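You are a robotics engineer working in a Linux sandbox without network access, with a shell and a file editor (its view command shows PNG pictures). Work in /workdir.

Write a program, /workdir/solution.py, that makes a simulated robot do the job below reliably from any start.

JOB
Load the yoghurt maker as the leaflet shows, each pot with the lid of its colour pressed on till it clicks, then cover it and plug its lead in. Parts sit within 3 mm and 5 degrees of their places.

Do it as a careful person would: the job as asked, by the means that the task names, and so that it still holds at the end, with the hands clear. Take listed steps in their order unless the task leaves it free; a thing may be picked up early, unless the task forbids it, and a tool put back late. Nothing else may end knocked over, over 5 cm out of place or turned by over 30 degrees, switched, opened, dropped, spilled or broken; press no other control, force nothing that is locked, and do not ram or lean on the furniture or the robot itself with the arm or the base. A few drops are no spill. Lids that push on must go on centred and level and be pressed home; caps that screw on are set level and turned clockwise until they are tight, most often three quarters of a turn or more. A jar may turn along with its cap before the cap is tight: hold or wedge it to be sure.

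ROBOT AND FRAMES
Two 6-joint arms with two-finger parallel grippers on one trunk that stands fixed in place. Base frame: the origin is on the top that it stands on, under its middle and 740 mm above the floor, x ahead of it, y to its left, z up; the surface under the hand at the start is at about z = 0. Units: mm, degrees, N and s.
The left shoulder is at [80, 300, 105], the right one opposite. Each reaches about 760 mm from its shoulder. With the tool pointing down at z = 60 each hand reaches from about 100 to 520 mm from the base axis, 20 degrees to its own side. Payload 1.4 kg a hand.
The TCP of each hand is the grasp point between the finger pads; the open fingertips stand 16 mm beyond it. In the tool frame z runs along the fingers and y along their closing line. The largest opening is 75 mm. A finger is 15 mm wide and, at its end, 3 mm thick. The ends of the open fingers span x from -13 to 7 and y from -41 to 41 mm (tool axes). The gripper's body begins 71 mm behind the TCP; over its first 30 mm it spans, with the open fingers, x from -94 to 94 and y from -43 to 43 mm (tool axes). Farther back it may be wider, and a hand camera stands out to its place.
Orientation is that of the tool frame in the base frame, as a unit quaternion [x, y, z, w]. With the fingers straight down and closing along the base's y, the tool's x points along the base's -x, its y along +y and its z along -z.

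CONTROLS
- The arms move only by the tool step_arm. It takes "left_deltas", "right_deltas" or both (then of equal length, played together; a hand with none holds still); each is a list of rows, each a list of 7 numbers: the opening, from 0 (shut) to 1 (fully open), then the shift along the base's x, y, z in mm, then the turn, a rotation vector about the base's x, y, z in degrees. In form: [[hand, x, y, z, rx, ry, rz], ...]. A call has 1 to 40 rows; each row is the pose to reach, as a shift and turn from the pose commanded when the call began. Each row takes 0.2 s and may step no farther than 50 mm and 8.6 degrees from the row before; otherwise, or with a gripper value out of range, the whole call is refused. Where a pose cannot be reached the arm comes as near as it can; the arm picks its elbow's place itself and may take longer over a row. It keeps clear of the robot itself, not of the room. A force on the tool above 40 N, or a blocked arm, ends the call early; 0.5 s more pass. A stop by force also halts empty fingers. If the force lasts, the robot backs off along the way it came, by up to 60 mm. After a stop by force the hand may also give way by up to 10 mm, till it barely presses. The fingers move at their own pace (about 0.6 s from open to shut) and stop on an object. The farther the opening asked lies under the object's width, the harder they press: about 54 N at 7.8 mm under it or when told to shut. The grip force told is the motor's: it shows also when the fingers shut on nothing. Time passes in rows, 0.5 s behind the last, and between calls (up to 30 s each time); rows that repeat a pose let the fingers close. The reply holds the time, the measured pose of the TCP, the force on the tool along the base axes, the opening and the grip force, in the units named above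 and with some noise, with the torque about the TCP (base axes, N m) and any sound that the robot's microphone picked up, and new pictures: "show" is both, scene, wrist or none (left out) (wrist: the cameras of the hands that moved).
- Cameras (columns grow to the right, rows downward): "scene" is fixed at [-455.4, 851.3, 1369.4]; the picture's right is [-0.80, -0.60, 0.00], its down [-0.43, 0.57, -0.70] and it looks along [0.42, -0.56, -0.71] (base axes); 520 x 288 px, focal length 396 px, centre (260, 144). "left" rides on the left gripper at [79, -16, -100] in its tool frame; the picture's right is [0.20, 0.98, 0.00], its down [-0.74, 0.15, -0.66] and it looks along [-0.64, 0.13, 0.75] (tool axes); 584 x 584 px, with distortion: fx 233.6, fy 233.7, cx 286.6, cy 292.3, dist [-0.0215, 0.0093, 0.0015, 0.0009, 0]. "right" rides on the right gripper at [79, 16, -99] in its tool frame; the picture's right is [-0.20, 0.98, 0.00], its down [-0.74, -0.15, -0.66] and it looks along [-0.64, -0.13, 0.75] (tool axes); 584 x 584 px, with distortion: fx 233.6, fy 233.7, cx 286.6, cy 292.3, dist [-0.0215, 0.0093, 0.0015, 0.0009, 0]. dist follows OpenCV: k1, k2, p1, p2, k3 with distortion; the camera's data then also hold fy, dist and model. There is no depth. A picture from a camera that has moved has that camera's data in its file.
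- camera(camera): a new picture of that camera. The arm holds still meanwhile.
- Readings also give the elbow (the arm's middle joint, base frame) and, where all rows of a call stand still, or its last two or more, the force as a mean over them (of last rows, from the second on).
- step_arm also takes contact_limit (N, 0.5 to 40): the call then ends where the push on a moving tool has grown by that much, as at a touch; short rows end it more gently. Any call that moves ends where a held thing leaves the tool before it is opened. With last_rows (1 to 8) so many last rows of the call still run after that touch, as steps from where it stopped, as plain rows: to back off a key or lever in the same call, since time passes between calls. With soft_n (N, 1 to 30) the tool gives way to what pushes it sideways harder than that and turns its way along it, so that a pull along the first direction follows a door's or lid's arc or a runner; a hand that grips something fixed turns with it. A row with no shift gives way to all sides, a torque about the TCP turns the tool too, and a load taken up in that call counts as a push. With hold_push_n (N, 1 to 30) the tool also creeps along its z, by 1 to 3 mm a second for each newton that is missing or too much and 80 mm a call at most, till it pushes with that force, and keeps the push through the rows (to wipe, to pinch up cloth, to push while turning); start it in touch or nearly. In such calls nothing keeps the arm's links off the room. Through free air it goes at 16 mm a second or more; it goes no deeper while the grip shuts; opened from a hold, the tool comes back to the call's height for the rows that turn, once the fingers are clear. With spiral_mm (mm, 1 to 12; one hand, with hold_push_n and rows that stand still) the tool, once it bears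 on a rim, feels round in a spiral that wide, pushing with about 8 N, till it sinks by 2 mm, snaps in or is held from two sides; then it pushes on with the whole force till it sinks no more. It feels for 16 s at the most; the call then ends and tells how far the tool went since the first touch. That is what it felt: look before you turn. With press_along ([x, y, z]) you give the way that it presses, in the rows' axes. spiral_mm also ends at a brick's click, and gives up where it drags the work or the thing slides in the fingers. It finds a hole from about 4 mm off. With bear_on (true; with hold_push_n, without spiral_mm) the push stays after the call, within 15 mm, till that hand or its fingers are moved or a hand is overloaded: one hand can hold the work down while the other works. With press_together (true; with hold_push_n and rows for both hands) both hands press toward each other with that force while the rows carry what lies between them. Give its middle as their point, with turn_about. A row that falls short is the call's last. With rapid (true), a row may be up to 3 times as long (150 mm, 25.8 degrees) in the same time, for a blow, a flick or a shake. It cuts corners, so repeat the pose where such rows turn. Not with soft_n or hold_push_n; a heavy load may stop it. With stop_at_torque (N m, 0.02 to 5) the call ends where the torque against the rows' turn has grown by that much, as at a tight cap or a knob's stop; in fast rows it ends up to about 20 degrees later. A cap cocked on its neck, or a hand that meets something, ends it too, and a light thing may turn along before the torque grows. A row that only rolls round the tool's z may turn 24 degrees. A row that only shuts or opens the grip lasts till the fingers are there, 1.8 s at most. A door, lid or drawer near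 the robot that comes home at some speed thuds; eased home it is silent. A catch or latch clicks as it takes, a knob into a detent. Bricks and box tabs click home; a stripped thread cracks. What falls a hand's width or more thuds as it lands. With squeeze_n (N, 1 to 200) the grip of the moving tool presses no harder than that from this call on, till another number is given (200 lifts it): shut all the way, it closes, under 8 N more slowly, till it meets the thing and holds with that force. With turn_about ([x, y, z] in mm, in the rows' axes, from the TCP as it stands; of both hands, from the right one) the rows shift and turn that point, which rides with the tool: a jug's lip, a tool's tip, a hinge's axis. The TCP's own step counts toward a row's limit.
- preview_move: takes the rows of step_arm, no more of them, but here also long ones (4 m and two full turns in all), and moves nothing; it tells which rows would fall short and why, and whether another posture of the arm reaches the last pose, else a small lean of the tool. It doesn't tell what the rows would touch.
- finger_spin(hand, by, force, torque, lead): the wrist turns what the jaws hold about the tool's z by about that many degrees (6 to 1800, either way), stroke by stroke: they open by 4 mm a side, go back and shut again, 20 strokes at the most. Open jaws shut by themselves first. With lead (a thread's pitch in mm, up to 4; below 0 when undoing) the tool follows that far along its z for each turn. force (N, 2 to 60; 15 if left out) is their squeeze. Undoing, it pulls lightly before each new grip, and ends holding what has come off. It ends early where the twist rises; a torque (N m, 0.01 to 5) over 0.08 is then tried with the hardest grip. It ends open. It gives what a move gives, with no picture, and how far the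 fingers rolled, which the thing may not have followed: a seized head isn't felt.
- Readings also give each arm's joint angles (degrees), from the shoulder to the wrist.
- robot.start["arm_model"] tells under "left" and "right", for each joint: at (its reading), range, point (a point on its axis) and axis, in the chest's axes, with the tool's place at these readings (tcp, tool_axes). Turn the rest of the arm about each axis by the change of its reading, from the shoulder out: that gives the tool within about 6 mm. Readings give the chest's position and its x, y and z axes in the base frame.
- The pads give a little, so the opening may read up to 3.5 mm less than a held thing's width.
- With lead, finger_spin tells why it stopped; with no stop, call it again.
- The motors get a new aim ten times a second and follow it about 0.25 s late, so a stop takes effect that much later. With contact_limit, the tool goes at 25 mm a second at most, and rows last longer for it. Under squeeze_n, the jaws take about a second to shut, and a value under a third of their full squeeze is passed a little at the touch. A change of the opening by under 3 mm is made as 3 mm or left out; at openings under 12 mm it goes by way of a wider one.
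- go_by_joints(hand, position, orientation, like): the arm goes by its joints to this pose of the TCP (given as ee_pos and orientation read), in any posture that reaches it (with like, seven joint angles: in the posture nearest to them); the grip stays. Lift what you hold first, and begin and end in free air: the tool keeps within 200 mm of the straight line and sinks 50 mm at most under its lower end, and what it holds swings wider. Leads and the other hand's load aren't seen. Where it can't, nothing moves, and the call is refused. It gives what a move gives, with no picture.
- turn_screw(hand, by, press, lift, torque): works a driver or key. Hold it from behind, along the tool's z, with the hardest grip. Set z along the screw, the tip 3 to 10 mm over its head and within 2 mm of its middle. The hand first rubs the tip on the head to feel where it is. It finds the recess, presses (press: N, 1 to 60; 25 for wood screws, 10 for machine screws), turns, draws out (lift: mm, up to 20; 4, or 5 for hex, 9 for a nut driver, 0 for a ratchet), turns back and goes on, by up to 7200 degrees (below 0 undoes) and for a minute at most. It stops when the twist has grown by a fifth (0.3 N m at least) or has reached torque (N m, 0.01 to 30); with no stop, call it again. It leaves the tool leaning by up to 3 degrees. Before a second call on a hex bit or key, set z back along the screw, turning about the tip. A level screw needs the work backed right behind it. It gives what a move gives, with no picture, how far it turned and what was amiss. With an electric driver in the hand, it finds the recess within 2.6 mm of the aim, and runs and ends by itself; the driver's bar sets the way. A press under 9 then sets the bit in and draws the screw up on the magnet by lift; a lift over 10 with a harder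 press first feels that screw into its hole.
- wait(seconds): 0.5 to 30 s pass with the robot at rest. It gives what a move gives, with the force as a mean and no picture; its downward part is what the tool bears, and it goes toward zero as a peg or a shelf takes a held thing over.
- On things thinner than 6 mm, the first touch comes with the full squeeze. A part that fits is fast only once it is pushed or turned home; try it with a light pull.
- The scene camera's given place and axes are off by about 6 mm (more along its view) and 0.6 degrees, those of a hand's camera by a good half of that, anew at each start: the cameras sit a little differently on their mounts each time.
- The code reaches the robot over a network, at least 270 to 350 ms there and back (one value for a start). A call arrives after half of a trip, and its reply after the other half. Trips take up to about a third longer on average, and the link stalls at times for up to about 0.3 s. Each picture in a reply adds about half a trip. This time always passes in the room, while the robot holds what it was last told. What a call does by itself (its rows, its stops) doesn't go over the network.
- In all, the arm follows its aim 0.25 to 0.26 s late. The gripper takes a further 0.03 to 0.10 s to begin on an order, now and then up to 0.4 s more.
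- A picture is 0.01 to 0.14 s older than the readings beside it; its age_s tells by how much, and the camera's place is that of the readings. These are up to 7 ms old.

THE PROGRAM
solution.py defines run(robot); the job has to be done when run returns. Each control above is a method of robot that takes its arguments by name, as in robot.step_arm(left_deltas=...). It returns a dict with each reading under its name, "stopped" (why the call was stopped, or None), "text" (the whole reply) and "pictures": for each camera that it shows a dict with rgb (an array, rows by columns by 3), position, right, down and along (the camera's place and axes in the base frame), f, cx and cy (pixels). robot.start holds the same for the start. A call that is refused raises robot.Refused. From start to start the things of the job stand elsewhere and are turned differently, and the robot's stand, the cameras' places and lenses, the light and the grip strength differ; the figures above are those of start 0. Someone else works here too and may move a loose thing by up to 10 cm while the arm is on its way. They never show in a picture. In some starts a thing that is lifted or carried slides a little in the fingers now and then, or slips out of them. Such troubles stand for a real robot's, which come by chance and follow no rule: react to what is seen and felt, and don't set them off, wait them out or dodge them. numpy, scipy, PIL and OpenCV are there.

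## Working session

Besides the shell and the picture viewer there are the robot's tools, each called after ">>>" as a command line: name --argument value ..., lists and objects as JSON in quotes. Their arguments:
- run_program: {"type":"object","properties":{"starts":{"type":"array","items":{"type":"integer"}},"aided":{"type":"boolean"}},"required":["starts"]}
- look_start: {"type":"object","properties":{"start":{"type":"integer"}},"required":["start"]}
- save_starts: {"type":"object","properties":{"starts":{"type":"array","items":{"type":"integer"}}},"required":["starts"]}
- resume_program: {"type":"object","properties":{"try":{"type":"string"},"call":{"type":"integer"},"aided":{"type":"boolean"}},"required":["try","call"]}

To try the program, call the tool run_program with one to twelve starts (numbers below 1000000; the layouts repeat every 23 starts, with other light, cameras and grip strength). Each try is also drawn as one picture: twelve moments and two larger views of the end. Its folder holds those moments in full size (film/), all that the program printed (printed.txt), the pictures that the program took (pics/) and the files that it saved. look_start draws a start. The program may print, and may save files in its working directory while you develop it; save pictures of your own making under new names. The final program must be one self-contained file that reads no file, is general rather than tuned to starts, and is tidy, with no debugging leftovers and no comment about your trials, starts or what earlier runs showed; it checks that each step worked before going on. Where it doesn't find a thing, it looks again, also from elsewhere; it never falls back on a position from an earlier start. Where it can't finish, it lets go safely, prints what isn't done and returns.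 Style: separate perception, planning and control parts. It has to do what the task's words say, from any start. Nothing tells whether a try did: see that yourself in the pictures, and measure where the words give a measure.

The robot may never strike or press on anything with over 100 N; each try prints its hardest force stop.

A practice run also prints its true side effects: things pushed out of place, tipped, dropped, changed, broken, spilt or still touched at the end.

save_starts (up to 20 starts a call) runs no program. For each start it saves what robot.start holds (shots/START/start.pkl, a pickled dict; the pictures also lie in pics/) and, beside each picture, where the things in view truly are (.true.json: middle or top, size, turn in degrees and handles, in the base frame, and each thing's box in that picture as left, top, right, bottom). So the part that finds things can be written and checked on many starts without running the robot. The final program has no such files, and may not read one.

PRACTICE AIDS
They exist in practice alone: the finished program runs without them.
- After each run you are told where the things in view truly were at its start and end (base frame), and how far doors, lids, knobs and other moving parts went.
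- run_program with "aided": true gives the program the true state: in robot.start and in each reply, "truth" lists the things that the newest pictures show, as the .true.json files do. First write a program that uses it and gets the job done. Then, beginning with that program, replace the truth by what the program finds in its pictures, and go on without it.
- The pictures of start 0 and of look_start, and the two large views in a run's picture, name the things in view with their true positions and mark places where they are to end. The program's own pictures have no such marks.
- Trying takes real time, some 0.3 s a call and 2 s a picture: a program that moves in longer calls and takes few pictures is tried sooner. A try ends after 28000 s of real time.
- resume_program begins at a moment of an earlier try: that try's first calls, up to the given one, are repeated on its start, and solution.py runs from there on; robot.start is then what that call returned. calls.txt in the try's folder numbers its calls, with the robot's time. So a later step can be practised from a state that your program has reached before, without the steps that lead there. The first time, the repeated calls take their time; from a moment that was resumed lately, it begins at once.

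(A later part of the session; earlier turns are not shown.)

```bash
cd /workdir && cat src/80_job.py src/70_control.py
```

```text
# =============================================================================
# The job
# =============================================================================

# As the leaflet shows: plain in the middle, then damson, then quince, which starts by the socket.
LEAFLET = [("white", 0), ("purple", 2), ("purple", 4), ("purple", 6), ("yellow", 1), ("yellow", 3), ("yellow", 5)]

# Stances (outward swing, radius, height, tilt) of a first and a second round of pictures.
SURVEYS = [[(40, 200, 250, 20), (-5, 200, 250, 20), (-50, 200, 250, 20), (-60, 170, 170, 3), (0, 190, 170, 3), (60, 190, 170, 3)],
           [(55, 200, 250, 30), (15, 200, 250, 30), (-25, 200, 250, 30), (-65, 190, 200, 10), (60, 190, 170, 3)]]


class Job:
    TRIES = 5

    def __init__(self, robot):
        self.robot = robot
        self.arms = [Arm(robot, "left"), Arm(robot, "right")]
        self.scene = Scene()
        self.planner = Planner(self.scene, self.arms)
        self.handler = Handler(self.arms, self.scene, self.planner)
        self.shots = {}

    def steps(self):
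        """The steps in their order, as (description, method, arguments)."""
        return ([("find the things", self.survey, ()), ("turn the socket towards the plug", self.face_socket, ())]
                + [(f"put a {colour} pot in well {well}", self.load_pot, (colour, well)) for colour, well in LEAFLET]
                + [(f"press a {colour} lid on the pot in well {well}", self.lid_pot, (colour, well)) for colour, well in LEAFLET]
                + [("put the cover on", self.put_cover_on, ()), ("plug the lead in", self.plug_in, ())])

    def survey(self):
        """Look round with both hands, calibrate the arms and map the table."""
        stances = SURVEYS[bool(self.shots)]
        for arm in self.arms:
            taken = []
            for swing, *rest in stances:
                self.handler.go(arm, stance(arm, -swing * arm.linkage.side, *rest))
                taken.append((arm.view(), arm.joints))
            arm.calibration.mount = measure_mount([view for view, _ in taken])
            for view, joints in taken:
                view.remount(arm.calibration.mount)
                self.shots[view] = arm.calibration, joints
        maker = calibrate_by_survey(self.shots)
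        if maker is None:
            raise Trouble("the maker is not to be seen")
        self.scene.maker = Thing("maker", "white", maker)
        for view in self.shots:
            self.scene.take_in(view)
        self.shots.clear()

    def search(self, kind, colour, found):
        """Look where the thing was, behind the maker and all over the table, till found() gives something."""
        known = [thing.place for thing in self.scene.loose if (thing.kind, thing.colour) == (kind, colour)]
        maker = self.scene.maker.place
        behind = maker + 90 * unit(bearing(maker - self.planner.nearest_arm(maker).linkage.base))
        sweeps = [(place, arm) for arm in sorted(self.arms, key=lambda arm: apart(arm.linkage.base, maker))
                  for swing, radius in product((0, 45, -45), (260, 480))
                  for place in [arm.linkage.base + radius * unit(swing)] if radius < 300 or self.scene.is_charted(place)]
        places = [(place, None) for place in self.scene.hints[-2:][::-1] + known[:3] + [behind]] + sweeps
        self.scene.hints = []
        result = found()
        while not result and places:
            self.handler.look_at(*places.pop(0))
            result = found()
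        if not result:
            raise Trouble(f"no {Thing(kind, colour, np.eye(4)).name} is to be found within reach")
        return result

    def fetch(self, kind, colour, seat):
        """Get a thing into the hand that can fit it, by way of other places if need be. Returns that arm."""
        def next_move(things):
            return self.planner.next_move(things, apply(self.scene.maker.pose, seat))

        actions = {"fit": self.handler.pick_up, "stage": self.handler.stage, "drag": self.handler.drag}
        for _ in range(10):
            for arm in self.arms:
                if arm.load:
                    return arm
            move = self.search(kind, colour, lambda: next_move(self.scene.of_kind(kind, colour)))
            try:
                if self.handler.inspect(move):
                    move = self.handler.vetted(move.arm, partial(next_move, [move.thing]))
                    if move:
                        actions[move.action](move)
            except Trouble:
                self.planner.shun(move)
                raise
        raise Trouble(f"the {kind} could not be fetched")

    def find_plug(self):
        return self.search("plug", "dark", lambda: max(self.scene.of_kind("plug", "dark"), default=None,
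                                                       key=lambda plug: plug.support))

    def face_socket(self):
        """While the maker is empty and light, turn it if the plug could not be pushed into its socket otherwise."""
        self.handler.look_at(self.find_plug().place)
        home = self.scene.maker.place.copy()
        for stroke in range(8):
            angle = self.planner.maker_turn(self.find_plug(), reluctance=0.7 if stroke else 2.0)
            if angle == 0:
                return
            self.handler.turn_maker(angle / math.ceil(abs(angle) / 45), home)
        raise Trouble("the maker does not turn")

    def fitted(self, arm, shaft, seat):
        """Let go of the thing in its seat, and see that it stays there."""
        part = replace(arm.load, pose=seat)
        if not self.scene.admit(self.handler.let_go(arm, shaft), part):
            raise Trouble(f"the {part.name} is not in its place")

    def load_pot(self, colour, well):
        seat = WELLS[well] + WELL_FLOOR * UP
        arm = self.fetch("pot", colour, seat)
        shaft, _ = self.handler.insert(arm, seat, DECK - WELL_FLOOR + 10, depth=8)
        self.fitted(arm, shaft, standing(seat))

    def lid_pot(self, colour, well):
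        seat = WELLS[well] + LID_SEAT * UP
        arm = self.fetch("lid", colour, seat)
        shaft, lead = self.handler.insert(arm, seat, WELL_FLOOR + HEIGHT["pot"] - LID_SEAT + 8, depth=7)
        if not self.handler.press_home(arm, shaft, lead):
            raise Trouble("the lid does not click")
        self.fitted(arm, shaft, standing(seat))

    def put_cover_on(self):
        seat = DECK * UP
        arm = self.fetch("cover", "green", seat)
        shaft, _ = self.handler.insert(arm, seat, LID_SEAT + HEIGHT["lid"] - DECK + 10, depth=3.5)
        self.fitted(arm, shaft, standing(seat))

    def plug_in(self):
        arm = next((arm for arm in self.arms if arm.load), None)
        if arm is None:
            plan = partial(self.planner.plugging, self.find_plug(), self.scene.maker.pose, margin=-6)
            move = plan()
            move = move and self.handler.inspect(move) and plan()
            if not move:
                raise Trouble("the plug cannot be taken")
            self.handler.pick_up(move, lift=40)
            arm = move.arm
        for aside in (0, -2.5, 2.5, -5, 5):
            if self.handler.push_plug(arm, self.handler.offer_plug(arm, aside)):
                break
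        else:
            raise Trouble("the plug does not click in")
        balls, seated = hand_balls(arm, GRIPS["plug"].release), self.scene.maker.pose @ PLUG_SEAT @ inverse(arm.load.pose)
        shaft = shaft_over(arm, seated, balls, self.planner.ceiling, 0, LEEWAY) or Shaft(seated)
        self.fitted(arm, shaft, PLUG_SEAT)

    def quietly(self, action, *arguments):
        """Carry out an action. Returns the trouble that it ran into, or None."""
        try:
            action(*arguments)
        except (Trouble, self.robot.Refused, ValueError, ArithmeticError) as trouble:
            return trouble
        return None

    def attempt(self, action, arguments):
        """Try a step, and again after trouble. Returns the last trouble if it never works."""
        for _ in range(self.TRIES):
            trouble = self.quietly(action, *arguments)
            if trouble is None:
                break
            self.quietly(self.handler.recover)
            self.quietly(self.handler.put_back)
        return trouble

    def run(self):
        steps = self.steps()
        for index, (description, action, arguments) in enumerate(steps):
            trouble = self.attempt(action, arguments)
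            if trouble:
                print(f"Could not {description}: {trouble}.")
                print("Not done: " + "; ".join(step[0] for step in steps[index:]) + ".")
                self.quietly(self.handler.put_back)
                break
        else:
            print("The maker is loaded, covered and plugged in.")
        for arm in self.arms:
            self.quietly(self.handler.park, arm)


def run(robot):
    Job(robot).run()
# =============================================================================
# Control: moving soft arms precisely
# =============================================================================

def read_pose(reply, name):
    pose = shift(*reply[name + "_ee_pos"])
    pose[:3, :3] = Rotation.from_quat(reply[name + "_orientation"]).as_matrix()
    return pose


def stated_mount(reply, name):
    picture = reply["pictures"][name]
    camera = shift(*picture["position"])
    camera[:3, :3] = Rotation.from_matrix(np.transpose([picture[axis] for axis in ("right", "down", "along")])).as_matrix()
    return inverse(read_pose(reply, name)) @ camera


class Arm:
    """One arm. It is told true poses, and corrects what its soft joints leave over."""
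    ROW_SHIFT, ROW_TURN, ROW_ELBOW, CALL_ROWS = 46.0, 8.0, 8.0, 40
    TOUCH, BLOCKED = 5.0, 14.0

    def __init__(self, robot, name):
        self.robot, self.name = robot, name
        self.linkage = Linkage(name)
        self.calibration = Calibration(self.linkage)
        self.calibration.mount = stated_mount(robot.start, name)
        self.note(robot.start)
        self.aim, self.asked_opening = self.read, FULL_OPENING
        self.load = None        # the held thing, posed in the tool frame
        self.snapped = False    # whether a snap was heard since this was last reset
        self.held_off = False   # whether the robot cut the last move short to keep clear of itself

    def note(self, reply):
        self.reply, self.read = reply, read_pose(reply, self.name)
        self.joints = self.linkage.joints(self.read)
        self.opening = reply[self.name + "_grip_width"]
        self.force = np.array(reply[self.name + "_ft_force"])

    @property
    def tool(self):
        return self.calibration.tool(self.joints)

    def view(self):
        """What the hand camera shows once the arm has stopped swinging."""
        for _ in range(0 if self.name in self.reply.get("pictures", {}) else 4):
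            before = self.joints
            self.send([self.aim], look=True)
            if abs(self.joints - before).max() < 0.4:
                break
        return View(self.reply["pictures"][self.name], self.calibration.mount, self.tool, self.opening)

    def as_read(self, pose):
        return self.linkage.forward(self.calibration.joints(pose))

    def deltas(self, start, aims, opening):
        return {self.name + "_deltas": [[opening / FULL_OPENING, *map(float, difference(start, aim))] for aim in aims]}

    def may_follow(self, path, opening):
        """Whether the robot would find the arm clear of itself all along a path of true poses."""
        reply = self.robot.preview_move(**self.deltas(self.aim, map(self.as_read, path), opening))
        return "would meet" not in reply["text"]

    def send(self, aims, look=False):
        """Play aims as rows; slowly with the cover, which swings easily."""
        poses, pace = [self.aim], 0.4 if self.load and self.load.kind == "cover" else 1.0
        for aim in aims:
            bend = abs(self.linkage.joints(aim)[2] - self.linkage.joints(poses[-1])[2])
            poses += line(poses[-1], aim, pace * self.ROW_SHIFT, pace * self.ROW_TURN, bend / (pace * self.ROW_ELBOW))
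        for first in range(1, len(poses), self.CALL_ROWS):
            part = poses[first:first + self.CALL_ROWS]
            self.note(self.robot.step_arm(**self.deltas(poses[first - 1], part, self.asked_opening),
                                          show="wrist" if look else "none"))
            text, stopped = self.reply["text"], self.reply["stopped"]
            self.snapped |= bool(re.search(r"heard.*(snap|click)", text))
            self.held_off = "would meet" in text
            fell_short = re.search(rf"out of reach[^(]*\b{len(part)}\b", text)
            self.aim = self.read if stopped or self.held_off or fell_short else part[-1]
            if stopped:
                raise Trouble(f"the {self.name} arm was stopped")
            if self.held_off:
                return

    def follow(self, path):
        """Move through true poses, leaving the joints' lag as it comes."""
        aims = [self.as_read(pose) for pose in path]
        for _ in range(4):
            self.send(aims + aims[-1:])
            miss = difference(self.read, aims[-1])
            if length(miss[:3]) < 24 and length(miss[3:]) < 6:
                return
            nearest = int(np.argmin([length(difference(self.read, aim)[:3]) for aim in aims]))
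            self.aim, aims = self.read, aims[nearest + 2:] or aims[-1:]
        raise Trouble(f"the {self.name} hand does not get to where it should")

    def nudge(self, pose):
        """Move straight to a true pose nearby, keeping up the lead that the aim has now."""
        change = difference(self.read, self.as_read(pose))
        if length(change[3:]) < 0.9:
            change[3:] = 0
        aim = moved(self.aim, change)
        self.send(line(self.aim, aim, 12) + [aim])

    def settle(self, pose, within=0.7, rise=4.0, tries=5):
        """Nudge the tool until the readings put it straight over or under the pose."""
        for _ in range(tries):
            miss = difference(self.tool, pose)
            if length(miss[:2]) < within and abs(miss[2]) < rise and length(miss[3:]) < 1.3:
                return
            self.nudge(raised(pose, -miss[2]) if abs(miss[2]) < rise else pose)
            if self.force[2] > self.BLOCKED + 6:
                raise Trouble(f"the {self.name} hand met something")

    def sink(self, shaft, beyond=0.0):
        """Feel down a shaft to its foot, or that much beyond. Returns the height at which the tool stopped."""
        for _ in range(40):
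            height = self.tool[2, 3] - shaft.pose[2, 3]
            if height < 0.8 - beyond or self.force[2] > (self.TOUCH if height < 6 else self.BLOCKED):
                break
            self.nudge(shaft.at(max(height - np.clip(height / 2, 2.5, 6), -beyond)))
            if self.held_off:
                break
        return self.tool[2, 3] - shaft.pose[2, 3]

    def lead(self):
        """How far the motors' aim is ahead of the joints."""
        return self.linkage.joints(self.aim) - self.joints

    def short_of(self, goal, way):
        return float((goal[:3, 3] - self.tool[:3, 3]) @ way)

    def bear(self, goal, way, force, lead):
        """Push along a way with a force beyond that of the given lead, keeping in line with the goal."""
        joints = self.calibration.joints(shift(*(-self.short_of(goal, way) * way)) @ goal)
        aim = self.linkage.forward(joints + lead + self.linkage.give(joints, force * way))
        self.send(line(self.aim, aim, 6) + [aim] * 2)

    def set_opening(self, opening):
        self.asked_opening = opening
        self.send([self.aim] * 3)

    def holds(self, kind):
        return self.asked_opening == 0 and abs(self.opening - GRIPS[kind].width) < 4
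```

```bash
cd /workdir && cat src/55_scene.py src/65_plan.py
```

```text
# =============================================================================
# Perception: the map of the table
# =============================================================================

def pose_in_hand(tool, thing):
    """How a standing thing sits between the fingers that have just shut on it, in the tool frame."""
    heading = bearing(np.cross(tool[:3, 1], UP))
    yaw = heading + 180 if thing.kind == "plug" else heading
    pose = inverse(tool) @ standing(thing.place, yaw)
    up = pose[:3, 2] * [1, 0, 1] / math.hypot(pose[0, 2], pose[2, 2])
    across = np.array([0.0, math.copysign(1, pose[1, 1]), 0.0])
    pose[:3, :3], pose[1, 3] = np.transpose([np.cross(across, up), across, up]), 0.0
    return pose


def measure_load(view, load):
    """Update a held thing's pose in the tool frame: it can slide along the fingers and pivot between them."""
    pivot = shift(*apply(inverse(load.pose), (0, 0, 11)))
    last = view.tool @ load.pose @ pivot
    if load.kind == "cover" and apply(inverse(view.tool @ load.pose), view.eye)[2] < COVER_TOP + 15:
        return      # from so low down its knob cannot be made out
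    loose, sure = (0.25, 0.7) if load.kind == "plug" else (1.0, 0.9)    # a plug's outline hardly tells its pitch

    def shape(eye):
        return held_edges(load, apply(pivot, eye)) - np.r_[pivot[:3, 3], np.zeros(6)]

    def fit_from(x, z, pitch, doubt, reaches):
        freedom = [doubt, 0.3, doubt, 0, loose * doubt, 0]
        return fit_edges(view, shape, last @ shift(x, 0, z) @ turn(1, pitch), freedom, reaches)

    def merit(fit):
        change = difference(last, fit.pose)
        return fit.score * (1 - 0.02 * length(change[:3]) - 0.003 * length(change[3:]))

    fit = fit_from(0, 0, 0, 1.5, (4, 3, 2, 2))
    if fit.share < sure:
        starts = product((-8, -4, 0, 4, 8), (-12, -8, -4, 0, 4), (-14, -7, 0, 7, 14))
        slid = max((fit_from(*start, 2.5, (7, 4, 3, 2, 2)) for start in starts), key=merit)
        fit = slid if merit(slid) > 1.05 * merit(fit) + 2 else fit
    if fit.share > 0.55:
        load.pose = inverse(view.tool) @ fit.pose @ inverse(pivot)


class Scene:
    """What the pictures so far tell: the maker, what is in it, the loose things and the bare table."""

    def __init__(self):
        self.maker = None
        self.fitted = []    # things in or on the maker, posed in its frame
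        self.loose = []
        self.hints = []     # places where something went missing
        self.bare = np.zeros(GRID.shape[:2], bool)

    def on_maker(self, part):
        return replace(part, pose=self.maker.pose @ part.pose)

    def things(self):
        """Everything known, posed in the base frame."""
        return self.loose + [self.maker] + [self.on_maker(part) for part in self.fitted] if self.maker else self.loose

    def solids(self, without=()):
        return [solid for thing in self.things() if thing not in without for solid in thing.solids]

    def of_kind(self, kind, colour):
        """The loose things of this sort that are worth going to."""
        things = [thing for thing in self.loose if (thing.kind, thing.colour) == (kind, colour)]
        most = max((thing.support for thing in things), default=0)
        return [thing for thing in things if thing.support > min(0.5 * most, 0.7)]

    def take_in(self, view, held=None):
        """Bring the map up to date with a picture."""
        view.blockers = [thing.blocker for thing in self.things() + [held] if thing and thing not in self.loose]
        self.loose = [thing for thing in self.loose if not self._is_gone(view, thing)]
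        for one in find_things(view, 0.7):
            self._add(one)
        view.blockers = []
        table, seen = overhead(view, "table", 0)
        near = np.linalg.norm(GRID - view.eye, axis=2) < 2.3 * view.eye[2]
        self.bare |= ndimage.binary_erosion((table > 0.7) & (seen > 0.9) & near, iterations=2)

    @staticmethod
    def _is_gone(view, thing):
        size = 6 if thing.kind in ("cover", "plug") else 16
        if length(view.eye - thing.place) > 25 * size or thing.error > size:
            return False
        return view.share("table", apply(thing.pose, rings((size, 1.5 * size), MIDDLE[thing.kind]))) > 0.9

    def _add(self, one):
        if apart(one.place, self.maker.place) < RADIUS["maker"] + 15:
            return
        pose, support = standing(one.place, one.yaw), one.share / one.error ** 0.5
        for thing in sorted(self.loose, key=lambda thing: length(thing.place - one.place)):
            gate = min(70, 15 + 2 * (thing.error + one.error))
            if (thing.kind, thing.colour) == (one.kind, one.colour) and apart(thing.place, one.place) < gate:
                thing.support += support
                if one.error < max(thing.error, 3.5):
                    thing.pose, thing.error = pose, one.error
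                return
        if one.error < 5:
            self.loose = [thing for thing in self.loose if "plug" in (thing.kind, one.kind)
                          or apart(thing.place, one.place) > RADIUS[thing.kind] + RADIUS[one.kind] - 20]
        self.loose.append(Thing(one.kind, one.colour, pose, one.error, support))

    def confirm(self, view, thing, doubt):
        """Measure a loose thing in a close picture. False if it is not where it was."""
        view.blockers = [other.blocker for other in self.things() if other is not thing and other.error < 8]
        fit = fit_standing(view, thing, doubt, 5.0, 0.8) or fit_standing(view, thing, doubt + 9, 10.0, 0.8)
        view.blockers = []
        if not fit or not -10 < fit[0].pose[2, 3] < 17:
            return False
        thing.pose, thing.error, thing.support = fit[0].pose, 1.5, thing.support + 1
        return True

    def forget(self, thing):
        self.loose = [other for other in self.loose if other is not thing]
        self.hints.append(thing.place)

    def lifted(self, thing):
        self.loose.remove(thing)
        self.bare |= np.linalg.norm(GRID - thing.place, axis=2) < RADIUS[thing.kind] + 15

    def track_maker(self, view, held=None, doubt=5.0):
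        """Measure the maker, with what stands in it, in a close picture. False if it does not show."""
        parts, sure = [Thing("maker", "white", np.eye(4))] + self.fitted, 0.52
        if held and held.kind == "cover":       # only the lids show well through it
            parts, sure = [part for part in self.fitted if part.kind == "lid"], 0.35

        def fit_from(x, y, doubt):
            return fit_maker(view, shift(x, y, 0) @ self.maker.pose, doubt, partial(stack_edges, parts))

        view.blockers = [held.blocker] if held else []
        fit = best_fit([fit_from(0, 0, doubt / 2), fit_from(0, 0, doubt)])
        if fit.share < sure:    # it may have been moved
            steps = range(-105, 106, 15)
            far = best_fit(fit_from(x, y, 10) for x, y in product(steps, steps) if math.hypot(x, y) < 112)
            fit = far if far.score > 1.1 * fit.score and far.share > 0.8 * sure else fit
        view.blockers = []
        if fit.share < 0.6 * sure or fit.count < 35:
            return False
        self.maker.pose = standing(apply(fit.pose, DECK * UP) - DECK * UP, bearing(fit.pose[:, 0]))
        return True

    def track_socket(self, view, held):
        """Measure the socket's boss from above."""
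        view.blockers = [(held.pose, 18.0, HEIGHT["plug"])]
        fits = [fit_edges(view, boss_edges, self.maker.pose, [doubt, doubt, 0.3, 0, 0, 0.3], reaches)
                for doubt, reaches in ((2, (5, 3, 2, 2)), (6, (20, 14, 10, 6, 4, 3, 2)))]
        view.blockers = []
        fit = max(fits, key=lambda fit: fit.count)
        if fit.share > 0.55 and fit.count > 15:
            self.maker.pose = fit.pose
        return fit.share > 0.55 and fit.count > 15

    def admit(self, view, part):
        """Count a part, posed in the maker's frame, as fitted if the picture shows it there."""
        thing = self.on_maker(part)
        fit = fit_edges(view, thing.edges, thing.pose, [3, 3, 2, 0, 0, 0], (8, 5, 3, 2))
        if fit.share > 0.3:
            self.fitted.append(part)
        return fit.share > 0.3

    def is_charted(self, place, radius=120.0):
        """Whether the table round a place has been seen to bear nothing but known things."""
        known = self.bare.copy()
        for x, y, size, _ in self.solids():
            known |= np.hypot(GRID[..., 0] - x, GRID[..., 1] - y) < size + 30
        return known[np.linalg.norm(GRID - place * [1, 1, 0], axis=2) < radius].mean() > 0.88

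    def has_room(self, thing, place, margin=8.0):
        return all(apart(solid, place) > solid[2] + RADIUS[thing.kind] + margin for solid in self.solids([thing]))

    def free_spots(self, thing):
        """Places on the bare table with room for the thing and for fingers round it."""
        bare = self.bare if thing.kind != "cover" else ndimage.binary_closing(self.bare, iterations=5)
        room = ndimage.distance_transform_edt(bare, CELL)
        for x, y, radius, _ in self.solids([thing]):
            room = np.minimum(room, np.hypot(GRID[..., 0] - x, GRID[..., 1] - y) - radius - 25)
        return GRID[::3, ::3][room[::3, ::3] > RADIUS[thing.kind] - 4]

# =============================================================================
# Planning: grips and moves
# =============================================================================

@dataclass
class Grip:
    height: float       # over the thing's foot
    width: float
    approach: float     # the opening on the way to it
    release: float      # the opening that lets it go
    fitting_tilt: float  # the most that the hand may lean when it fits the thing into the maker


GRIPS = {"pot": Grip(39, 53.3, 75, 64, 35), "lid": Grip(12.5, 54.4, 75, 66, 45), "cover": Grip(77, 31, 60, 55, 45),
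         "plug": Grip(10, 18.9, 45, 40, 5), "maker": Grip(36, 20.7, 40, 40, 10)}
TILTS = (15, 10, 20, 5, 25, 0, 30, 35, 40, 45, 50, 55, 60, 64, 68, 72)
TIP = 16.0              # from the TCP to the fingers' ends
WEB = 36.0              # from the maker's middle to the wall between two wells
PLUG_FORCE, DRAG_FORCE = 30.0, 7.0
EASY_COST, STAGE_COST, DRAG_COST = 8.0, 2.0, 9.0


def grip_pose(kind, tilt):
    """The tool in the frame of a thing that it grips, heading along x. A level hand holds by its very tips."""
    level = max(0.0, tilt - 55) / 20
    return hand_pose((GRIPS[kind].height + 4 * level) * UP, 0, tilt) @ shift(0, 0, -9 - 4 * level)


@dataclass
class Move:
    """What to do with a thing next: "fit" it into the maker, "stage" it nearer, or "drag" it into reach."""
    action: str
    arm: object
    thing: Thing
    pick: Shaft
    goal: np.ndarray
    cost: float


def cheapest(moves):
    return min(filter(None, moves), key=lambda move: move.cost, default=None)


class Planner(Space):
    """Chooses arms, grips and places."""

    def shun(self, move):
        self.shunned.append(move)

    def nearest_arm(self, place):
        return min(self.arms, key=lambda arm: apart(arm.linkage.base, place))

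    def site(self, arm, place, grip, opening, **options):
        """The best shaft to a round thing's place, from any side."""
        outward, step = bearing(place - arm.linkage.base), 5 if apart(place, arm.linkage.base) < 160 else 15
        choices = [(abs(aside) / 45, standing(place, outward + aside) @ grip) for aside in range(-90, 91, step)]
        return self.best_shaft(arm, choices, opening, **options)

    def drop_site(self, arm, load, place, without=()):
        """The best shaft down which a held thing, posed in the tool frame, gets to a place."""
        give = 7.0 if load.kind == "lid" and place[2] > DECK else 0.0
        return self.site(arm, place, inverse(load.pose), GRIPS[load.kind].release, load=load, without=without, give=give)

    def carry(self, action, arm, thing, goal, original=None):
        """The best way for one arm to take a thing to a goal in one grip, or None."""
        best, sizes = None, GRIPS[thing.kind]
        for opening, tilt in product((sizes.approach, sizes.release), TILTS):
            cost = abs(tilt - 14) / 10 + 2 * (opening < sizes.approach)
            if action == "fit" and tilt > sizes.fitting_tilt or best and cost >= best.cost:
                continue
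            grip = grip_pose(thing.kind, tilt)
            pick = self.site(arm, thing.place, grip, opening, without=[original], floor=thing.place[2])
            drop = pick and self.drop_site(arm, replace(thing, pose=inverse(grip)), goal, [thing, original])
            if drop:
                best = cheapest([best, Move(action, arm, thing, pick, goal, cost + pick.cost + drop.cost)])
        return best

    def spots(self, thing, arm):
        """Free places, the handiest for this arm and for the one at the maker first."""
        fitter = self.nearest_arm(self.scene.maker.place)

        def cost(spot):
            ranges = [apart(spot, one.linkage.base) for one in (arm, fitter)]
            return (sum(max(0, 260 - far) * 3 + max(0, far - 330) for far in ranges)
                    + 3 * max(0.0, 170 - length(spot)) + 0.2 * apart(spot, thing.place))

        spread = []
        for spot in sorted(self.scene.free_spots(thing), key=cost):
            if len(spread) < 12 and all(apart(spot, other) > 40 for other in spread):
                spread.append(spot)
        return spread

    def staging(self, arm, thing, goal):
        """A move to a free place from which the thing can be fitted."""
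        fitter = self.nearest_arm(self.scene.maker.place)
        if not self.carry("stage", arm, thing, thing.place):
            return None
        for spot in self.spots(thing, arm):
            move = self.carry("stage", arm, thing, spot)
            if move and self.carry("fit", fitter, replace(thing, pose=standing(spot)), goal, thing):
                return replace(move, cost=move.cost + STAGE_COST)
        return None

    def dragging(self, thing):
        """A move that draws a lid or the cover by the shut fingertips: nearer if it is far, or away from an arm's foot.

        The tips hook over a lid's far edge if they get there. If they only press on its top they may slide,
        so then the stroke is too short for them to slide off and flip it.
        """
        arm = self.nearest_arm(thing.place)
        outward, far = bearing(thing.place - arm.linkage.base), apart(thing.place, arm.linkage.base)
        top, outs = (HEIGHT["lid"], (36, 16, 4)) if thing.kind == "lid" else (COVER_TOP, (-34, -46, -58))

        def tips(out, *angles):
            return hand_pose(thing.place + top * UP + out * unit(outward), *angles) @ shift(0, 0, -TIP)

        if far > 400:       # with the camera out to one side
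            choices = [(tilt / 10 + (outs[0] - out) / 4, tips(out, outward, tilt, roll))
                       for out, tilt, roll in product(outs, (45, 52, 58, 63), (90, -90))]
        else:
            choices = [(abs(aside) / 45 + out / 4, tips(out, outward + aside, tilt))
                       for out, tilt, aside in product((0, 6, 16), (0, 5, 10, 20), range(-60, 61, 5))]
        pick = (far > 400 or far < 160) and self.best_shaft(arm, choices, 0, without=[thing])
        if not pick:
            return None
        out = (apply(pick.pose, TIP * UP) - thing.place) @ unit(outward)
        stroke = 24 if far < 160 else -out - 20 if 0 < out < RADIUS["lid"] else -80

        def open_part(aside):
            steps = np.outer(np.linspace(0, stroke, 11), unit(outward + aside))
            free = [gaps([shift(*step) @ pick.pose], hand_balls(arm, 0), self.scene.solids([thing])).min() > 5
                    and self.scene.has_room(thing, thing.place + step, 2) for step in steps[1:]]
            return steps[np.cumprod(free).sum()]

        way = max(map(open_part, (0, 20, -20)), key=lambda way: round(length(way)))
        return Move("drag", arm, thing, pick, thing.place + way, DRAG_COST + pick.cost) if length(way) > 15 else None

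    def next_move(self, things, goal):
        """The best move for getting any of these things to a goal in the maker, or None."""
        fitter = self.nearest_arm(self.scene.maker.place)
        things = sorted(things, key=lambda thing: apart(thing.place, fitter.linkage.base))
        move = cheapest(self.carry("fit", fitter, thing, goal) for thing in things)
        for thing in things:
            if move and move.cost < EASY_COST:
                break
            move = cheapest([move, thing.kind != "pot" and self.dragging(thing)]
                            + [self.staging(arm, thing, goal) for arm in self.arms])
        return move

    def plugging(self, plug, maker, margin, without=()):
        """The best grip for taking the plug to the socket of a maker in this pose and pushing it home, or None.

        The hand heads towards the lead, so that its camera looks down on the socket.
        The joints have to stay a margin from their limits.
        """
        seat = maker @ PLUG_SEAT
        tail, anchor = apply(seat, (-70, 0, 0)), apply(plug.pose, (-450, 0, 0))
        in_the_way = crosses_cylinder(anchor - maker[:3, 3], tail[None] - maker[:3, 3], RADIUS["maker"] + 10, 99).any()
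        strain = (50 * in_the_way + max(0.0, apart(tail, anchor) - 420) / 15 + (apart(seat[:3, 3], plug.place) / 120) ** 4
                  + (wrap(bearing(seat[:, 0]) - bearing(plug.pose[:, 0])) / 90) ** 2)
        moves = []
        for arm, tilt in product(self.arms, (0, 3, GRIPS["plug"].fitting_tilt)):
            grip = turn(2, 180) @ grip_pose("plug", tilt)
            joints = arm.calibration.joints(seat @ grip)
            room = min(arm.linkage.room(joints + arm.linkage.give(joints, PLUG_FORCE * seat[:3, 0])),
                       *(arm.calibration.room(seat @ shift(*offset) @ grip) for offset in ((0, 0, 0), (-30, 0, 25))))
            pick = room > margin and self.best_shaft(arm, [(0.0, plug.pose @ grip)], GRIPS["plug"].approach, without,
                                                     floor=plug.place[2], leeway=LEEWAY)
            if pick:
                cost = strain + pick.cost + tilt / 10 + 2 * max(0.0, 1 - room / 10)
                moves.append(Move("fit", arm, plug, pick, seat[:3, 3], cost))
        return cheapest(moves)

    def maker_turn(self, plug, reluctance):
        """By how much to turn the maker for the plug to reach its socket; not at all if that is nearly as good."""
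        options = [(move.cost + abs(angle) / 90 + reluctance * bool(angle), angle)
                   for angle in range(-180, 181, 5) if abs(angle) != 5
                   for move in [self.plugging(plug, self.scene.maker.pose @ turn(2, angle), 4, self.scene.loose)] if move]
        if not options:
            raise Trouble("there is no way to get the plug into the socket")
        return min(options)[1]

    def stroke(self, angle):
        """A grip on a wall between two wells by which the empty maker can be turned that far."""
        maker = self.scene.maker
        arm, choices = self.nearest_arm(maker.place), []
        for wall, side, tilt in product(range(0, 360, 60), (90, -90), (0, 5, 10)):
            grip = turn(2, wall) @ standing((WEB, 0, 0), side) @ grip_pose("maker", tilt)
            end = maker.pose @ turn(2, angle) @ grip
            if shaft_over(arm, end, hand_balls(arm, 40), self.ceiling):
                choices.append((tilt / 10 + 2 * max(0.0, 1 - arm.calibration.room(end) / 20), maker.pose @ grip))
        pick = self.best_shaft(arm, choices, GRIPS["maker"].approach, without=[maker])
        if pick is None:
            raise Trouble("there is no way to take hold of the maker")
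        return Move("turn", arm, maker, pick, maker.place, pick.cost)

    def lookout(self, place, arm=None):
        """An arm, and a pose from which its camera has a near look at a place."""
        arm = arm or self.nearest_arm(place)
        radius = float(np.clip(apart(place, arm.linkage.base) - 70, 190, 560))
        tilt = np.interp(radius, (300, 560), (15, 48))
        return arm, stance(arm, bearing(place - arm.linkage.base), radius, self.ceiling + 70, tilt)
```

```bash
cd /workdir && ls; ls -d */ | head -80; cat trc; cat src/60_room.py
```

```text
ba0.py
build.py
core.py
dev0.py
dev1.py
exp
explib.py
kin0.py
mk
mont.py
pics
py
refine.py
runs
shots
solution.py
src
start0
tmp
trc
exp/
pics/
runs/
shots/
src/
start0/
tmp/
#!/bin/bash
# ./trc RUN FROM TO : trace lines between call numbers
awk -v a=${2:-0} -v b=${3:-99999} '$1+0>=a && $1+0<=b' /workdir/runs/$1*/trace.txt | sed -E "s/(\| )?(left|right) joints allow a turn.*z of: \[[^]]*\]? ?\|?//; s/\| (left|right) joints allow.*//; s/out of reach, approached as far as the arm can//; s/array\(//g" | grep -vE '^[0-9]+ [0-9]+s ! *$' | cut -c1-${W:-200}
# =============================================================================
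# Planning: the room that a hand needs
# =============================================================================

MAST = [(0, 0, 56, 48), (0, 0, 30, 900)]        # upright cylinders: x, y, radius, top
MAST_GUARD = [(0, 0, 56, 62), (0, 0, 42, 900)]  # what the robot keeps hands out of
JOINT_MARGIN, LEAST_GAP, LEEWAY = 4.0, 1.5, 25.0


def hand_balls(arm, opening):
    """Balls (x, y, z, radius) in the tool frame that trace the fingers, the body, the wrist and the camera."""
    z, far, near, thick = np.transpose([
        (16, -6.5, 6.5, 2.5), (8, -12, 7, 3.5), (0, -18, 8, 4.5), (-8, -24, 8.5, 5.5), (-16, -31, 9, 7), (-24, -38, 9.5, 9.5),
        (-32, -47, 10, 12), (-40, -59, 10.5, 15), (-46, -72, 10.5, 17), (-52, -93, 11, 20), (-71, -93, 11, 21.5)])
    fingers = [np.c_[x, side * (opening / 2 + y), z, 0 * z]
               for x in np.linspace(far, near, 4) for y in (0 * z, thick) for side in (1, -1)]
    body = list(product((-94, -42, 11), (-43, 0, 43), (-58, -101), (0,)))
    return np.vstack(fingers + [body, (-44, 0, -135, 35), (-44, 0, -175, 35), (84, 17 * arm.linkage.side, -105, 21)])


def load_balls(load):
    """Points round the foot of a held thing, in the tool frame. The wide cover may swing a good deal lower."""
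    if load is None:
        return np.zeros((0, 4))
    swing = max(25.0, lean(inverse(load.pose) @ DOWN) - 20) if load.kind == "cover" else 0.0
    return np.c_[apply(load.pose, rings((RADIUS[load.kind],), -swing)), np.zeros(16)]


def gaps(poses, balls, solids):
    """For each upright cylinder, how near the balls come to it in these tool poses."""
    solids = np.array(solids, float)
    if not len(poses) or not len(balls):
        return np.full(len(solids), np.inf)
    points = np.vstack([apply(pose, balls[:, :3]) for pose in poses])[:, None]
    aside = np.hypot(points[..., 0] - solids[:, 0], points[..., 1] - solids[:, 1]) - solids[:, 2]
    above = points[..., 2] - solids[:, 3]
    distance = np.where((aside > 0) & (above > 0), np.hypot(aside, above), np.maximum(aside, above))
    return (distance - np.tile(balls[:, 3], len(poses))[:, None]).min(0)


def arm_rods(linkage, joints):
    """Rods (end, end, radius) round an arm's base plate, shoulder and upper arm, which the robot keeps hands out of."""
    shoulder = linkage.frames(joints)[0]
    joint, elbow = apply(shoulder, [(0, 0, 0), (0, 0, linkage.UPPER)])
    return [(linkage.base + (0, -77, 26), linkage.base + (0, 77, 26), 45), (linkage.base + (0, 0, 85), joint, 54),
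            (joint, elbow, 48)]


def rod_gap(points, sizes, start, end, radius):
    along = np.clip((points - start) @ (end - start) / length(end - start) ** 2, 0, 1)
    return (np.linalg.norm(points - start - np.outer(along, end - start), axis=1) - sizes).min() - radius


@dataclass
class Shaft:
    """The way up from a working pose to the height of travel."""
    pose: np.ndarray
    offsets: tuple = ((0.0,) * 6,)      # shifts and turns of the pose, by growing height
    cost: float = 0.0
    opening: float = FULL_OPENING       # of the fingers, for which there is room in it

    def at(self, height):
        offsets = np.transpose(self.offsets)
        change = [np.interp(height, offsets[2], values) for values in offsets]
        return moved(self.pose, np.r_[change[:2], height, change[3:]])

    @property
    def height(self):
        return self.offsets[-1][2]

    @property
    def top(self):
        return self.at(self.height)

    def between(self, start, end):
        """Poses from one height to another."""
        return [self.at(height) for height in np.linspace(start, end, 2 + int(abs(end - start) / 20))]


def shaft_over(arm, pose, balls, ceiling, margin=JOINT_MARGIN, leeway=0.0):
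    """Straight up till all balls are over the ceiling, or None if there is no way.

    Where the joints' range ends, the hand leans outwards by up to the leeway, and is drawn in.
    """
    calibration, inward = arm.calibration, unit(bearing(arm.linkage.base - pose[:3, 3]))
    rise = max(0.0, ceiling - (apply(pose, balls[:, :3])[:, 2] - balls[:, 3]).min())
    offsets, pull, tilt, strain = [], 0.0, 0.0, calibration.strain(pose)
    for height in np.linspace(0, rise, 1 + math.ceil(rise / 12)):
        while True:
            offset = np.r_[height * UP + pull * inward, tilt * np.cross(UP, inward)]
            there = moved(pose, offset)
            if calibration.room(there) >= margin and calibration.strain(there) <= strain:
                break
            if tilt + 1 <= min(leeway, height / 5):
                tilt += 1
            elif pull + 4 <= 1.4 * height:
                pull += 4
            else:
                return None
        offsets.append(offset)
    return Shaft(pose, tuple(offsets))


def stance(arm, swing, radius, z, tilt):
    """A pose that faces away from the arm's foot."""
    return hand_pose(arm.linkage.base + radius * unit(swing) + z * UP, swing, tilt)


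def rest_pose(arm):
    return stance(arm, -60 * arm.linkage.side, 190, 175, 3)


class Space:
    """Finds free ways for one hand among the things of a scene, while the other arm rests."""

    def __init__(self, scene, arms):
        self.scene, self.arms = scene, arms
        self.shunned = []       # moves that have turned out not to work

    @property
    def ceiling(self):
        """The height over which hands and loads travel."""
        return max([118.0] + [solid[3] + 22 for solid in self.scene.solids()])

    def body_gap(self, arm, poses, balls):
        """How near the hand comes to the mast and the arms' feet, and the arm to the mast, as the robot reckons it."""
        resting = [rod for other in self.arms if other is not arm
                   for rod in arm_rods(other.linkage, other.linkage.joints(rest_pose(other)))]
        found = [99.0]
        for pose in poses:
            wrist = apply(pose, -Linkage.TOOL) * [1, 1, 0]
            found.append(rod_gap(np.zeros((1, 3)), MAST_GUARD[1][2], arm.linkage.base, wrist, 25))
            if pose[0, 3] < 310:
                joints = arm.calibration.joints(pose)
                read = arm.linkage.forward(joints)
                points = apply(read, balls[:, :3])
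                found += [rod_gap(points, 0.4 * balls[:, 3], *rod) for rod in resting + arm_rods(arm.linkage, joints)]
                found.append(gaps([read], balls, MAST_GUARD).min())
        return min(found)

    def failures(self, arm, pose, opening):
        """How often a grip like this one has turned out not to work."""
        changes = (difference(pose, move.pick.pose) for move in self.shunned if (move.arm, move.pick.opening) == (arm, opening))
        return sum(length(change[:3]) < 15 and length(change[3:]) < 7 for change in changes)

    def best_shaft(self, arm, choices, opening, without=(), load=None, floor=0.0, leeway=0.0, give=0.0):
        """Of (cost, pose) choices, the shaft that costs least once tight spots count too; None if all are blocked.

        The hand must also have room where it gives way downwards under a push.
        """
        hand, carried, ceiling = hand_balls(arm, opening), load_balls(load), self.ceiling
        solids = self.scene.solids(without) + MAST + [(0, 0, 9999, floor)]
        best = None
        for cost, pose in sorted(choices, key=lambda choice: choice[0]):
            if best and cost >= best.cost:
                break
            shaft = shaft_over(arm, pose, np.vstack([hand, carried]), ceiling, leeway=leeway)
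            if shaft is None:
                continue
            poses = [moved(pose, offset) for offset in shaft.offsets]
            drawn_in = [pose for pose, offset in zip(poses, shaft.offsets) if offset[:2].any()]
            free = np.minimum(gaps(poses + [raised(pose, -give)], hand, solids), gaps(drawn_in, carried, solids) - 4)
            body = self.body_gap(arm, poses, hand) if free.min() >= LEAST_GAP else 0.0
            if body >= LEAST_GAP:
                tightness = (np.maximum(1 - free / 12, 0) ** 2).sum() + 2 * max(0.0, 1 - body / 25) ** 2
                stretch = arm.calibration.strain(pose) + max(0.0, 1 - arm.calibration.room(pose) / 20)
                shaft.opening = opening
                shaft.cost = (cost + 3 * tightness + 2 * stretch + length(shaft.offsets[-1][:2]) / 40
                              + 6 * self.failures(arm, pose, opening))
                best = min(best or shaft, shaft, key=lambda shaft: shaft.cost)
        return best

    def way_up(self, arm, balls):
        """From where the tool is to the height of travel. A load is kept level if that can be done."""
        margin = min(1.0, arm.calibration.room(arm.tool))
        for leeway in (0, 3, 8, LEEWAY) if arm.load else (LEEWAY,):
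            shaft = shaft_over(arm, arm.tool, balls, self.ceiling, margin, leeway)
            if shaft:
                return shaft.between(0, shaft.height)
        return line(arm.tool, raised(arm.tool, 50))

    def route(self, arm, end, opening, load=None):
        """Up, round the arm's foot where nothing is in the way, and on to a pose at the height of travel."""
        balls = np.vstack([hand_balls(arm, opening), load_balls(load)])
        base, up = arm.linkage.base, self.way_up(arm, balls)
        start, solids = up[-1], self.scene.solids() + MAST
        least_room = min(0.0, arm.calibration.room(start), arm.calibration.room(end)) - 2

        def free(poses):
            return np.r_[gaps(poses, balls, solids), self.body_gap(arm, poses, balls)]

        @cache
        def is_open(one, other, wanted):
            path = sweep(base, stops[one], stops[other])
            return (min(map(arm.calibration.room, path)) > least_room
                    and (free(path) > np.minimum(at_ends - 3, wanted)).all())

        at_ends, (stops, detours) = free([start, end]), self.detours(arm, start, end)
        for wanted, detour in product((10.0, 1.0), detours):
            legs = list(zip([0, *detour], [*detour, 1]))
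            if all(is_open(*leg, wanted) for leg in legs):
                return up + [pose for one, other in legs for pose in sweep(base, stops[one], stops[other])]
        raise Trouble(f"the {arm.name} hand finds no free way")

    @staticmethod
    def detours(arm, start, end):
        """Poses to pass through, beginning with start and end, and lists of their numbers to try in turn."""
        base, stops = arm.linkage.base, [start, end]
        swings, radii = zip(*((bearing(pose[:3, 3] - base), apart(pose[:3, 3], base)) for pose in stops))

        def numbered(poses):
            stops.extend(poses)
            return list(range(len(stops) - len(poses), len(stops)))

        def beside(pose, swing, radius):
            steps = [(other - radius) * unit(swing) for other in (min(*radii, 450), 300, 210)]
            return [shift(*step) @ pose for step in steps + [90 * unit(angle) for angle in (0, 50, -50)]]

        leaving, arriving = (numbered(beside(*one)) for one in zip((start, end), swings, radii))
        height, tilt = max(start[2, 3], end[2, 3]), (lean(start @ DOWN) + lean(end @ DOWN)) / 2
        middles = numbered([stance(arm, np.mean(swings), radius, height, tilt) for radius in (np.mean(radii), 300, 210)])
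        direct = [[]] if apart(start[:3, 3], end[:3, 3]) < 80 else []
        pairs = sorted(product(leaving, arriving), key=sum)
        return stops, (direct + [list(pair) for pair in zip(leaving[:3], arriving)] + [[middle] for middle in middles]
                       + [[one, *middle, other] for middle in [[]] + [[one] for one in middles] for one, other in pairs])
```

```bash
cd /workdir && ./trc 051 660 720 | head -70
```

```text
666 0s STEP 16 put_cover_on () cpu1
666 0s plan 1 drag left cover [813.6 314.1   0. ] t58/90 [733.6 312.6   0. ] 14.9
669 1210s  drift 4.03
669 1210s  confirm cover True [799.  315.7  -4. ] 0.82/41 ([784., 320.,   0.]), 0)
669 1210s plan 1 drag left cover [799.  315.7  -4. ] t52/90 [719. 314.  -4.] 14.5
672 1214s  confirm cover False [799.  315.7  -4. ] 0.37/20 ([784., 320.,   0.]), 0)
672 1214s TROUBLE put_cover_on the cover is no longer where it was
674 1217s plan 1 drag left cover [799.  315.7  -4. ] t52/-90 [719. 314.  -4.] 14.5
678 1230s plan 1 drag left cover [841.8 308.6   0. ] t63/90 [761.8 307.7   0. ] 18.4
681 1242s  confirm cover True [828.9 319.3   6.7] 0.64/35 ([802., 318.,   0.]), 0)
681 1242s plan 1 drag left cover [828.9 319.3   6.7] t63/90 [749.  317.3   6.7] 15.4
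684 1246s  confirm cover True [828.  321.8   6.7] 0.70/38 ([802., 318.,   0.]), 0)
702 1269s  sink 0.99 off [ 0.7 -0.6] F [2.2 0.2 6. ]
703 1271s   bear 7.0 [ 3.3  0.1 -1.9 -0.1 -1.1 -0.1] [-5.3 -0.2  9.6] False
704 1272s   bear 7.0 [ 3.4 -0.6 -2.6 -0.1 -1.4 -0.2] [-4.4  0.2 10.1] False
705 1274s   bear 7.0 [ 7.1 -0.3 -3.1 -0.  -3.2  0.1] [ 4.1 -0.2  6.5] False
706 1276s   bear 7.0 [ 7.2  1.  -3.3  0.2 -2.9  0.4] [5.8 0.2 7.4] False
707 1277s   bear 7.0 [ 7.1  1.4 -3.2  0.3 -2.9  0.5] [7.3 0.2 7.6] False
708 1279s   bear 7.0 [ 7.   0.8 -3.2  0.4 -2.6  0.5] [6.  0.6 6.5] False
709 1280s   bear 7.0 [ 6.6  1.  -3.2  0.4 -2.5  0.6] [ 5.4 -0.8  6.5] False
710 1282s   bear 7.0 [ 5.9  1.4 -3.5  0.4 -2.4  0.6] [ 5.4 -0.6  6.7] False
711 1284s   bear 7.0 [ 5.8  0.8 -3.4  0.5 -2.2  0.6] [ 5.6 -0.1  6.9] False
712 1285s   bear 7.0 [ 6.1  0.3 -3.4  0.5 -2.2  0.6] [ 4.5 -0.3  6.9] False
713 1288s   bear 0 [ 4.1  0.2  1.1  0.2 -2.   0.3] [ 1.4  0.4 -0.5] False
714 1289s lookout [768.7 318.4   6.7]
716 1299s  drift 0.51
716 1299s  confirm cover True [768.7 313.7   6.2] 0.91/53 ([753., 315.,   0.]), 0)
716 1299s plan 1 stage left cover [768.7 313.7   6.2] t64/0 [345. 420.   0.] 8.2
719 1309s  drift 2.15
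719 1309s  confirm cover True [772.4 313.9  13.1] 0.95/42 ([753., 315.,   0.]), 0)
719 1309s plan 1 stage left cover [772.4 313.9  13.1] t68/0 [345. 420.   0.] 8.5
```

```bash
cd /workdir && ./py tmp/l1.py 051 666 676 left; cat tmp/l1.py; ls runs/051*/ runs/051*/pics | head -60; grep -n "HEIGHT =\|COVER_TOP\|RADIUS =" src/*.py | head
```

```text
667 1205.8 [671.0, 310.7, 111.0] F [-3.8, -0.4, 0.1] w 74.6 0.1 
668 1208.5 [757.1, 313.7, 98.7] F [4.2, 1.1, 0.8] w 74.6 0.0 
669 1209.5 [756.6, 313.7, 102.7] F [4.7, 1.0, -0.6] w 74.6 0.1 
671 1212.8 [737.3, 314.9, 105.3] F [-5.0, -0.6, -0.7] w 0.0 37.3 
672 1213.8 [737.4, 314.9, 105.4] F [-4.8, 0.7, -0.1] w 0.0 36.8 
673 1215.9 [728.4, 314.2, 157.1] F [-0.2, 0.0, 0.2] w 0.0 36.9 
674 1217.4 [726.0, 314.0, 151.3] F [-1.0, 0.6, -0.2] w 0.0 37.2 
675 1226.5 [739.6, 319.1, 122.0] F [-4.2, 0.8, 3.4] w 74.6 0.2 
676 1227.5 [740.4, 320.2, 115.0] F [-4.8, 0.9, -0.8] w 74.8 0.1 
import pickle,sys,glob,numpy as np
np.set_printoptions(precision=1,suppress=True,linewidth=200)
V,log=pickle.load(open(glob.glob(f'runs/{sys.argv[1]}*')[0]+'/views.pkl','rb'))
h=sys.argv[4] if len(sys.argv)>4 else 'right'
for n,o in log:
    if int(sys.argv[2])<=n<=int(sys.argv[3]) and h+'_ee_pos' in o: print(n,o['time_s'],o[h+'_ee_pos'],'F',o[h+'_ft_force'],'w',o[h+'_grip_width'],o[h+'_grasp_force'],o['stopped'] or '')
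runs/051_start13/:
calls.txt
film
film.png
pics
printed.txt
solution.py
states.pkl
trace.txt
views.pkl

runs/051_start13/pics:
724_left.json
724_left.png
727_left.json
727_left.png
730_left.json
730_left.png
734_left.json
734_left.png
735_left.json
735_left.png
736_left.json
736_left.png
738_left.json
738_left.png
739_left.json
739_left.png
742_left.json
742_left.png
775_left.json
775_left.png
777_left.json
777_left.png
778_left.json
778_left.png
781_left.json
781_left.png
793_left.json
793_left.png
796_left.json
796_left.png
798_left.json
798_left.png
811_left.json
811_left.png
813_left.json
813_left.png
816_left.json
816_left.png
826_left.json
826_left.png
829_left.json
829_left.png
831_left.json
831_left.png
834_left.json
834_left.png
851_left.json
851_left.png
src/40_shapes.py:7:RADIUS = {"pot": 27.3, "lid": 28.0, "maker": 115.0, "cover": 107.0, "plug": 24.0}
src/40_shapes.py:8:HEIGHT = {"pot": 64.0, "lid": 16.0, "maker": 52.0, "cover": 84.0, "plug": 16.0}
src/40_shapes.py:11:WELL_FLOOR, DECK, FILL_LEVEL, LID_SEAT, COVER_TOP = 24.0, 44.0, 58.0, 76.5, 60.0
src/40_shapes.py:38:            return raised(self.pose, COVER_TOP), 16.0, 24.0
src/55_scene.py:21:    if load.kind == "cover" and apply(inverse(view.tool @ load.pose), view.eye)[2] < COVER_TOP + 15:
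src/65_plan.py:112:        top, outs = (HEIGHT["lid"], (36, 16, 4)) if thing.kind == "lid" else (COVER_TOP, (-34, -46, -58))
```

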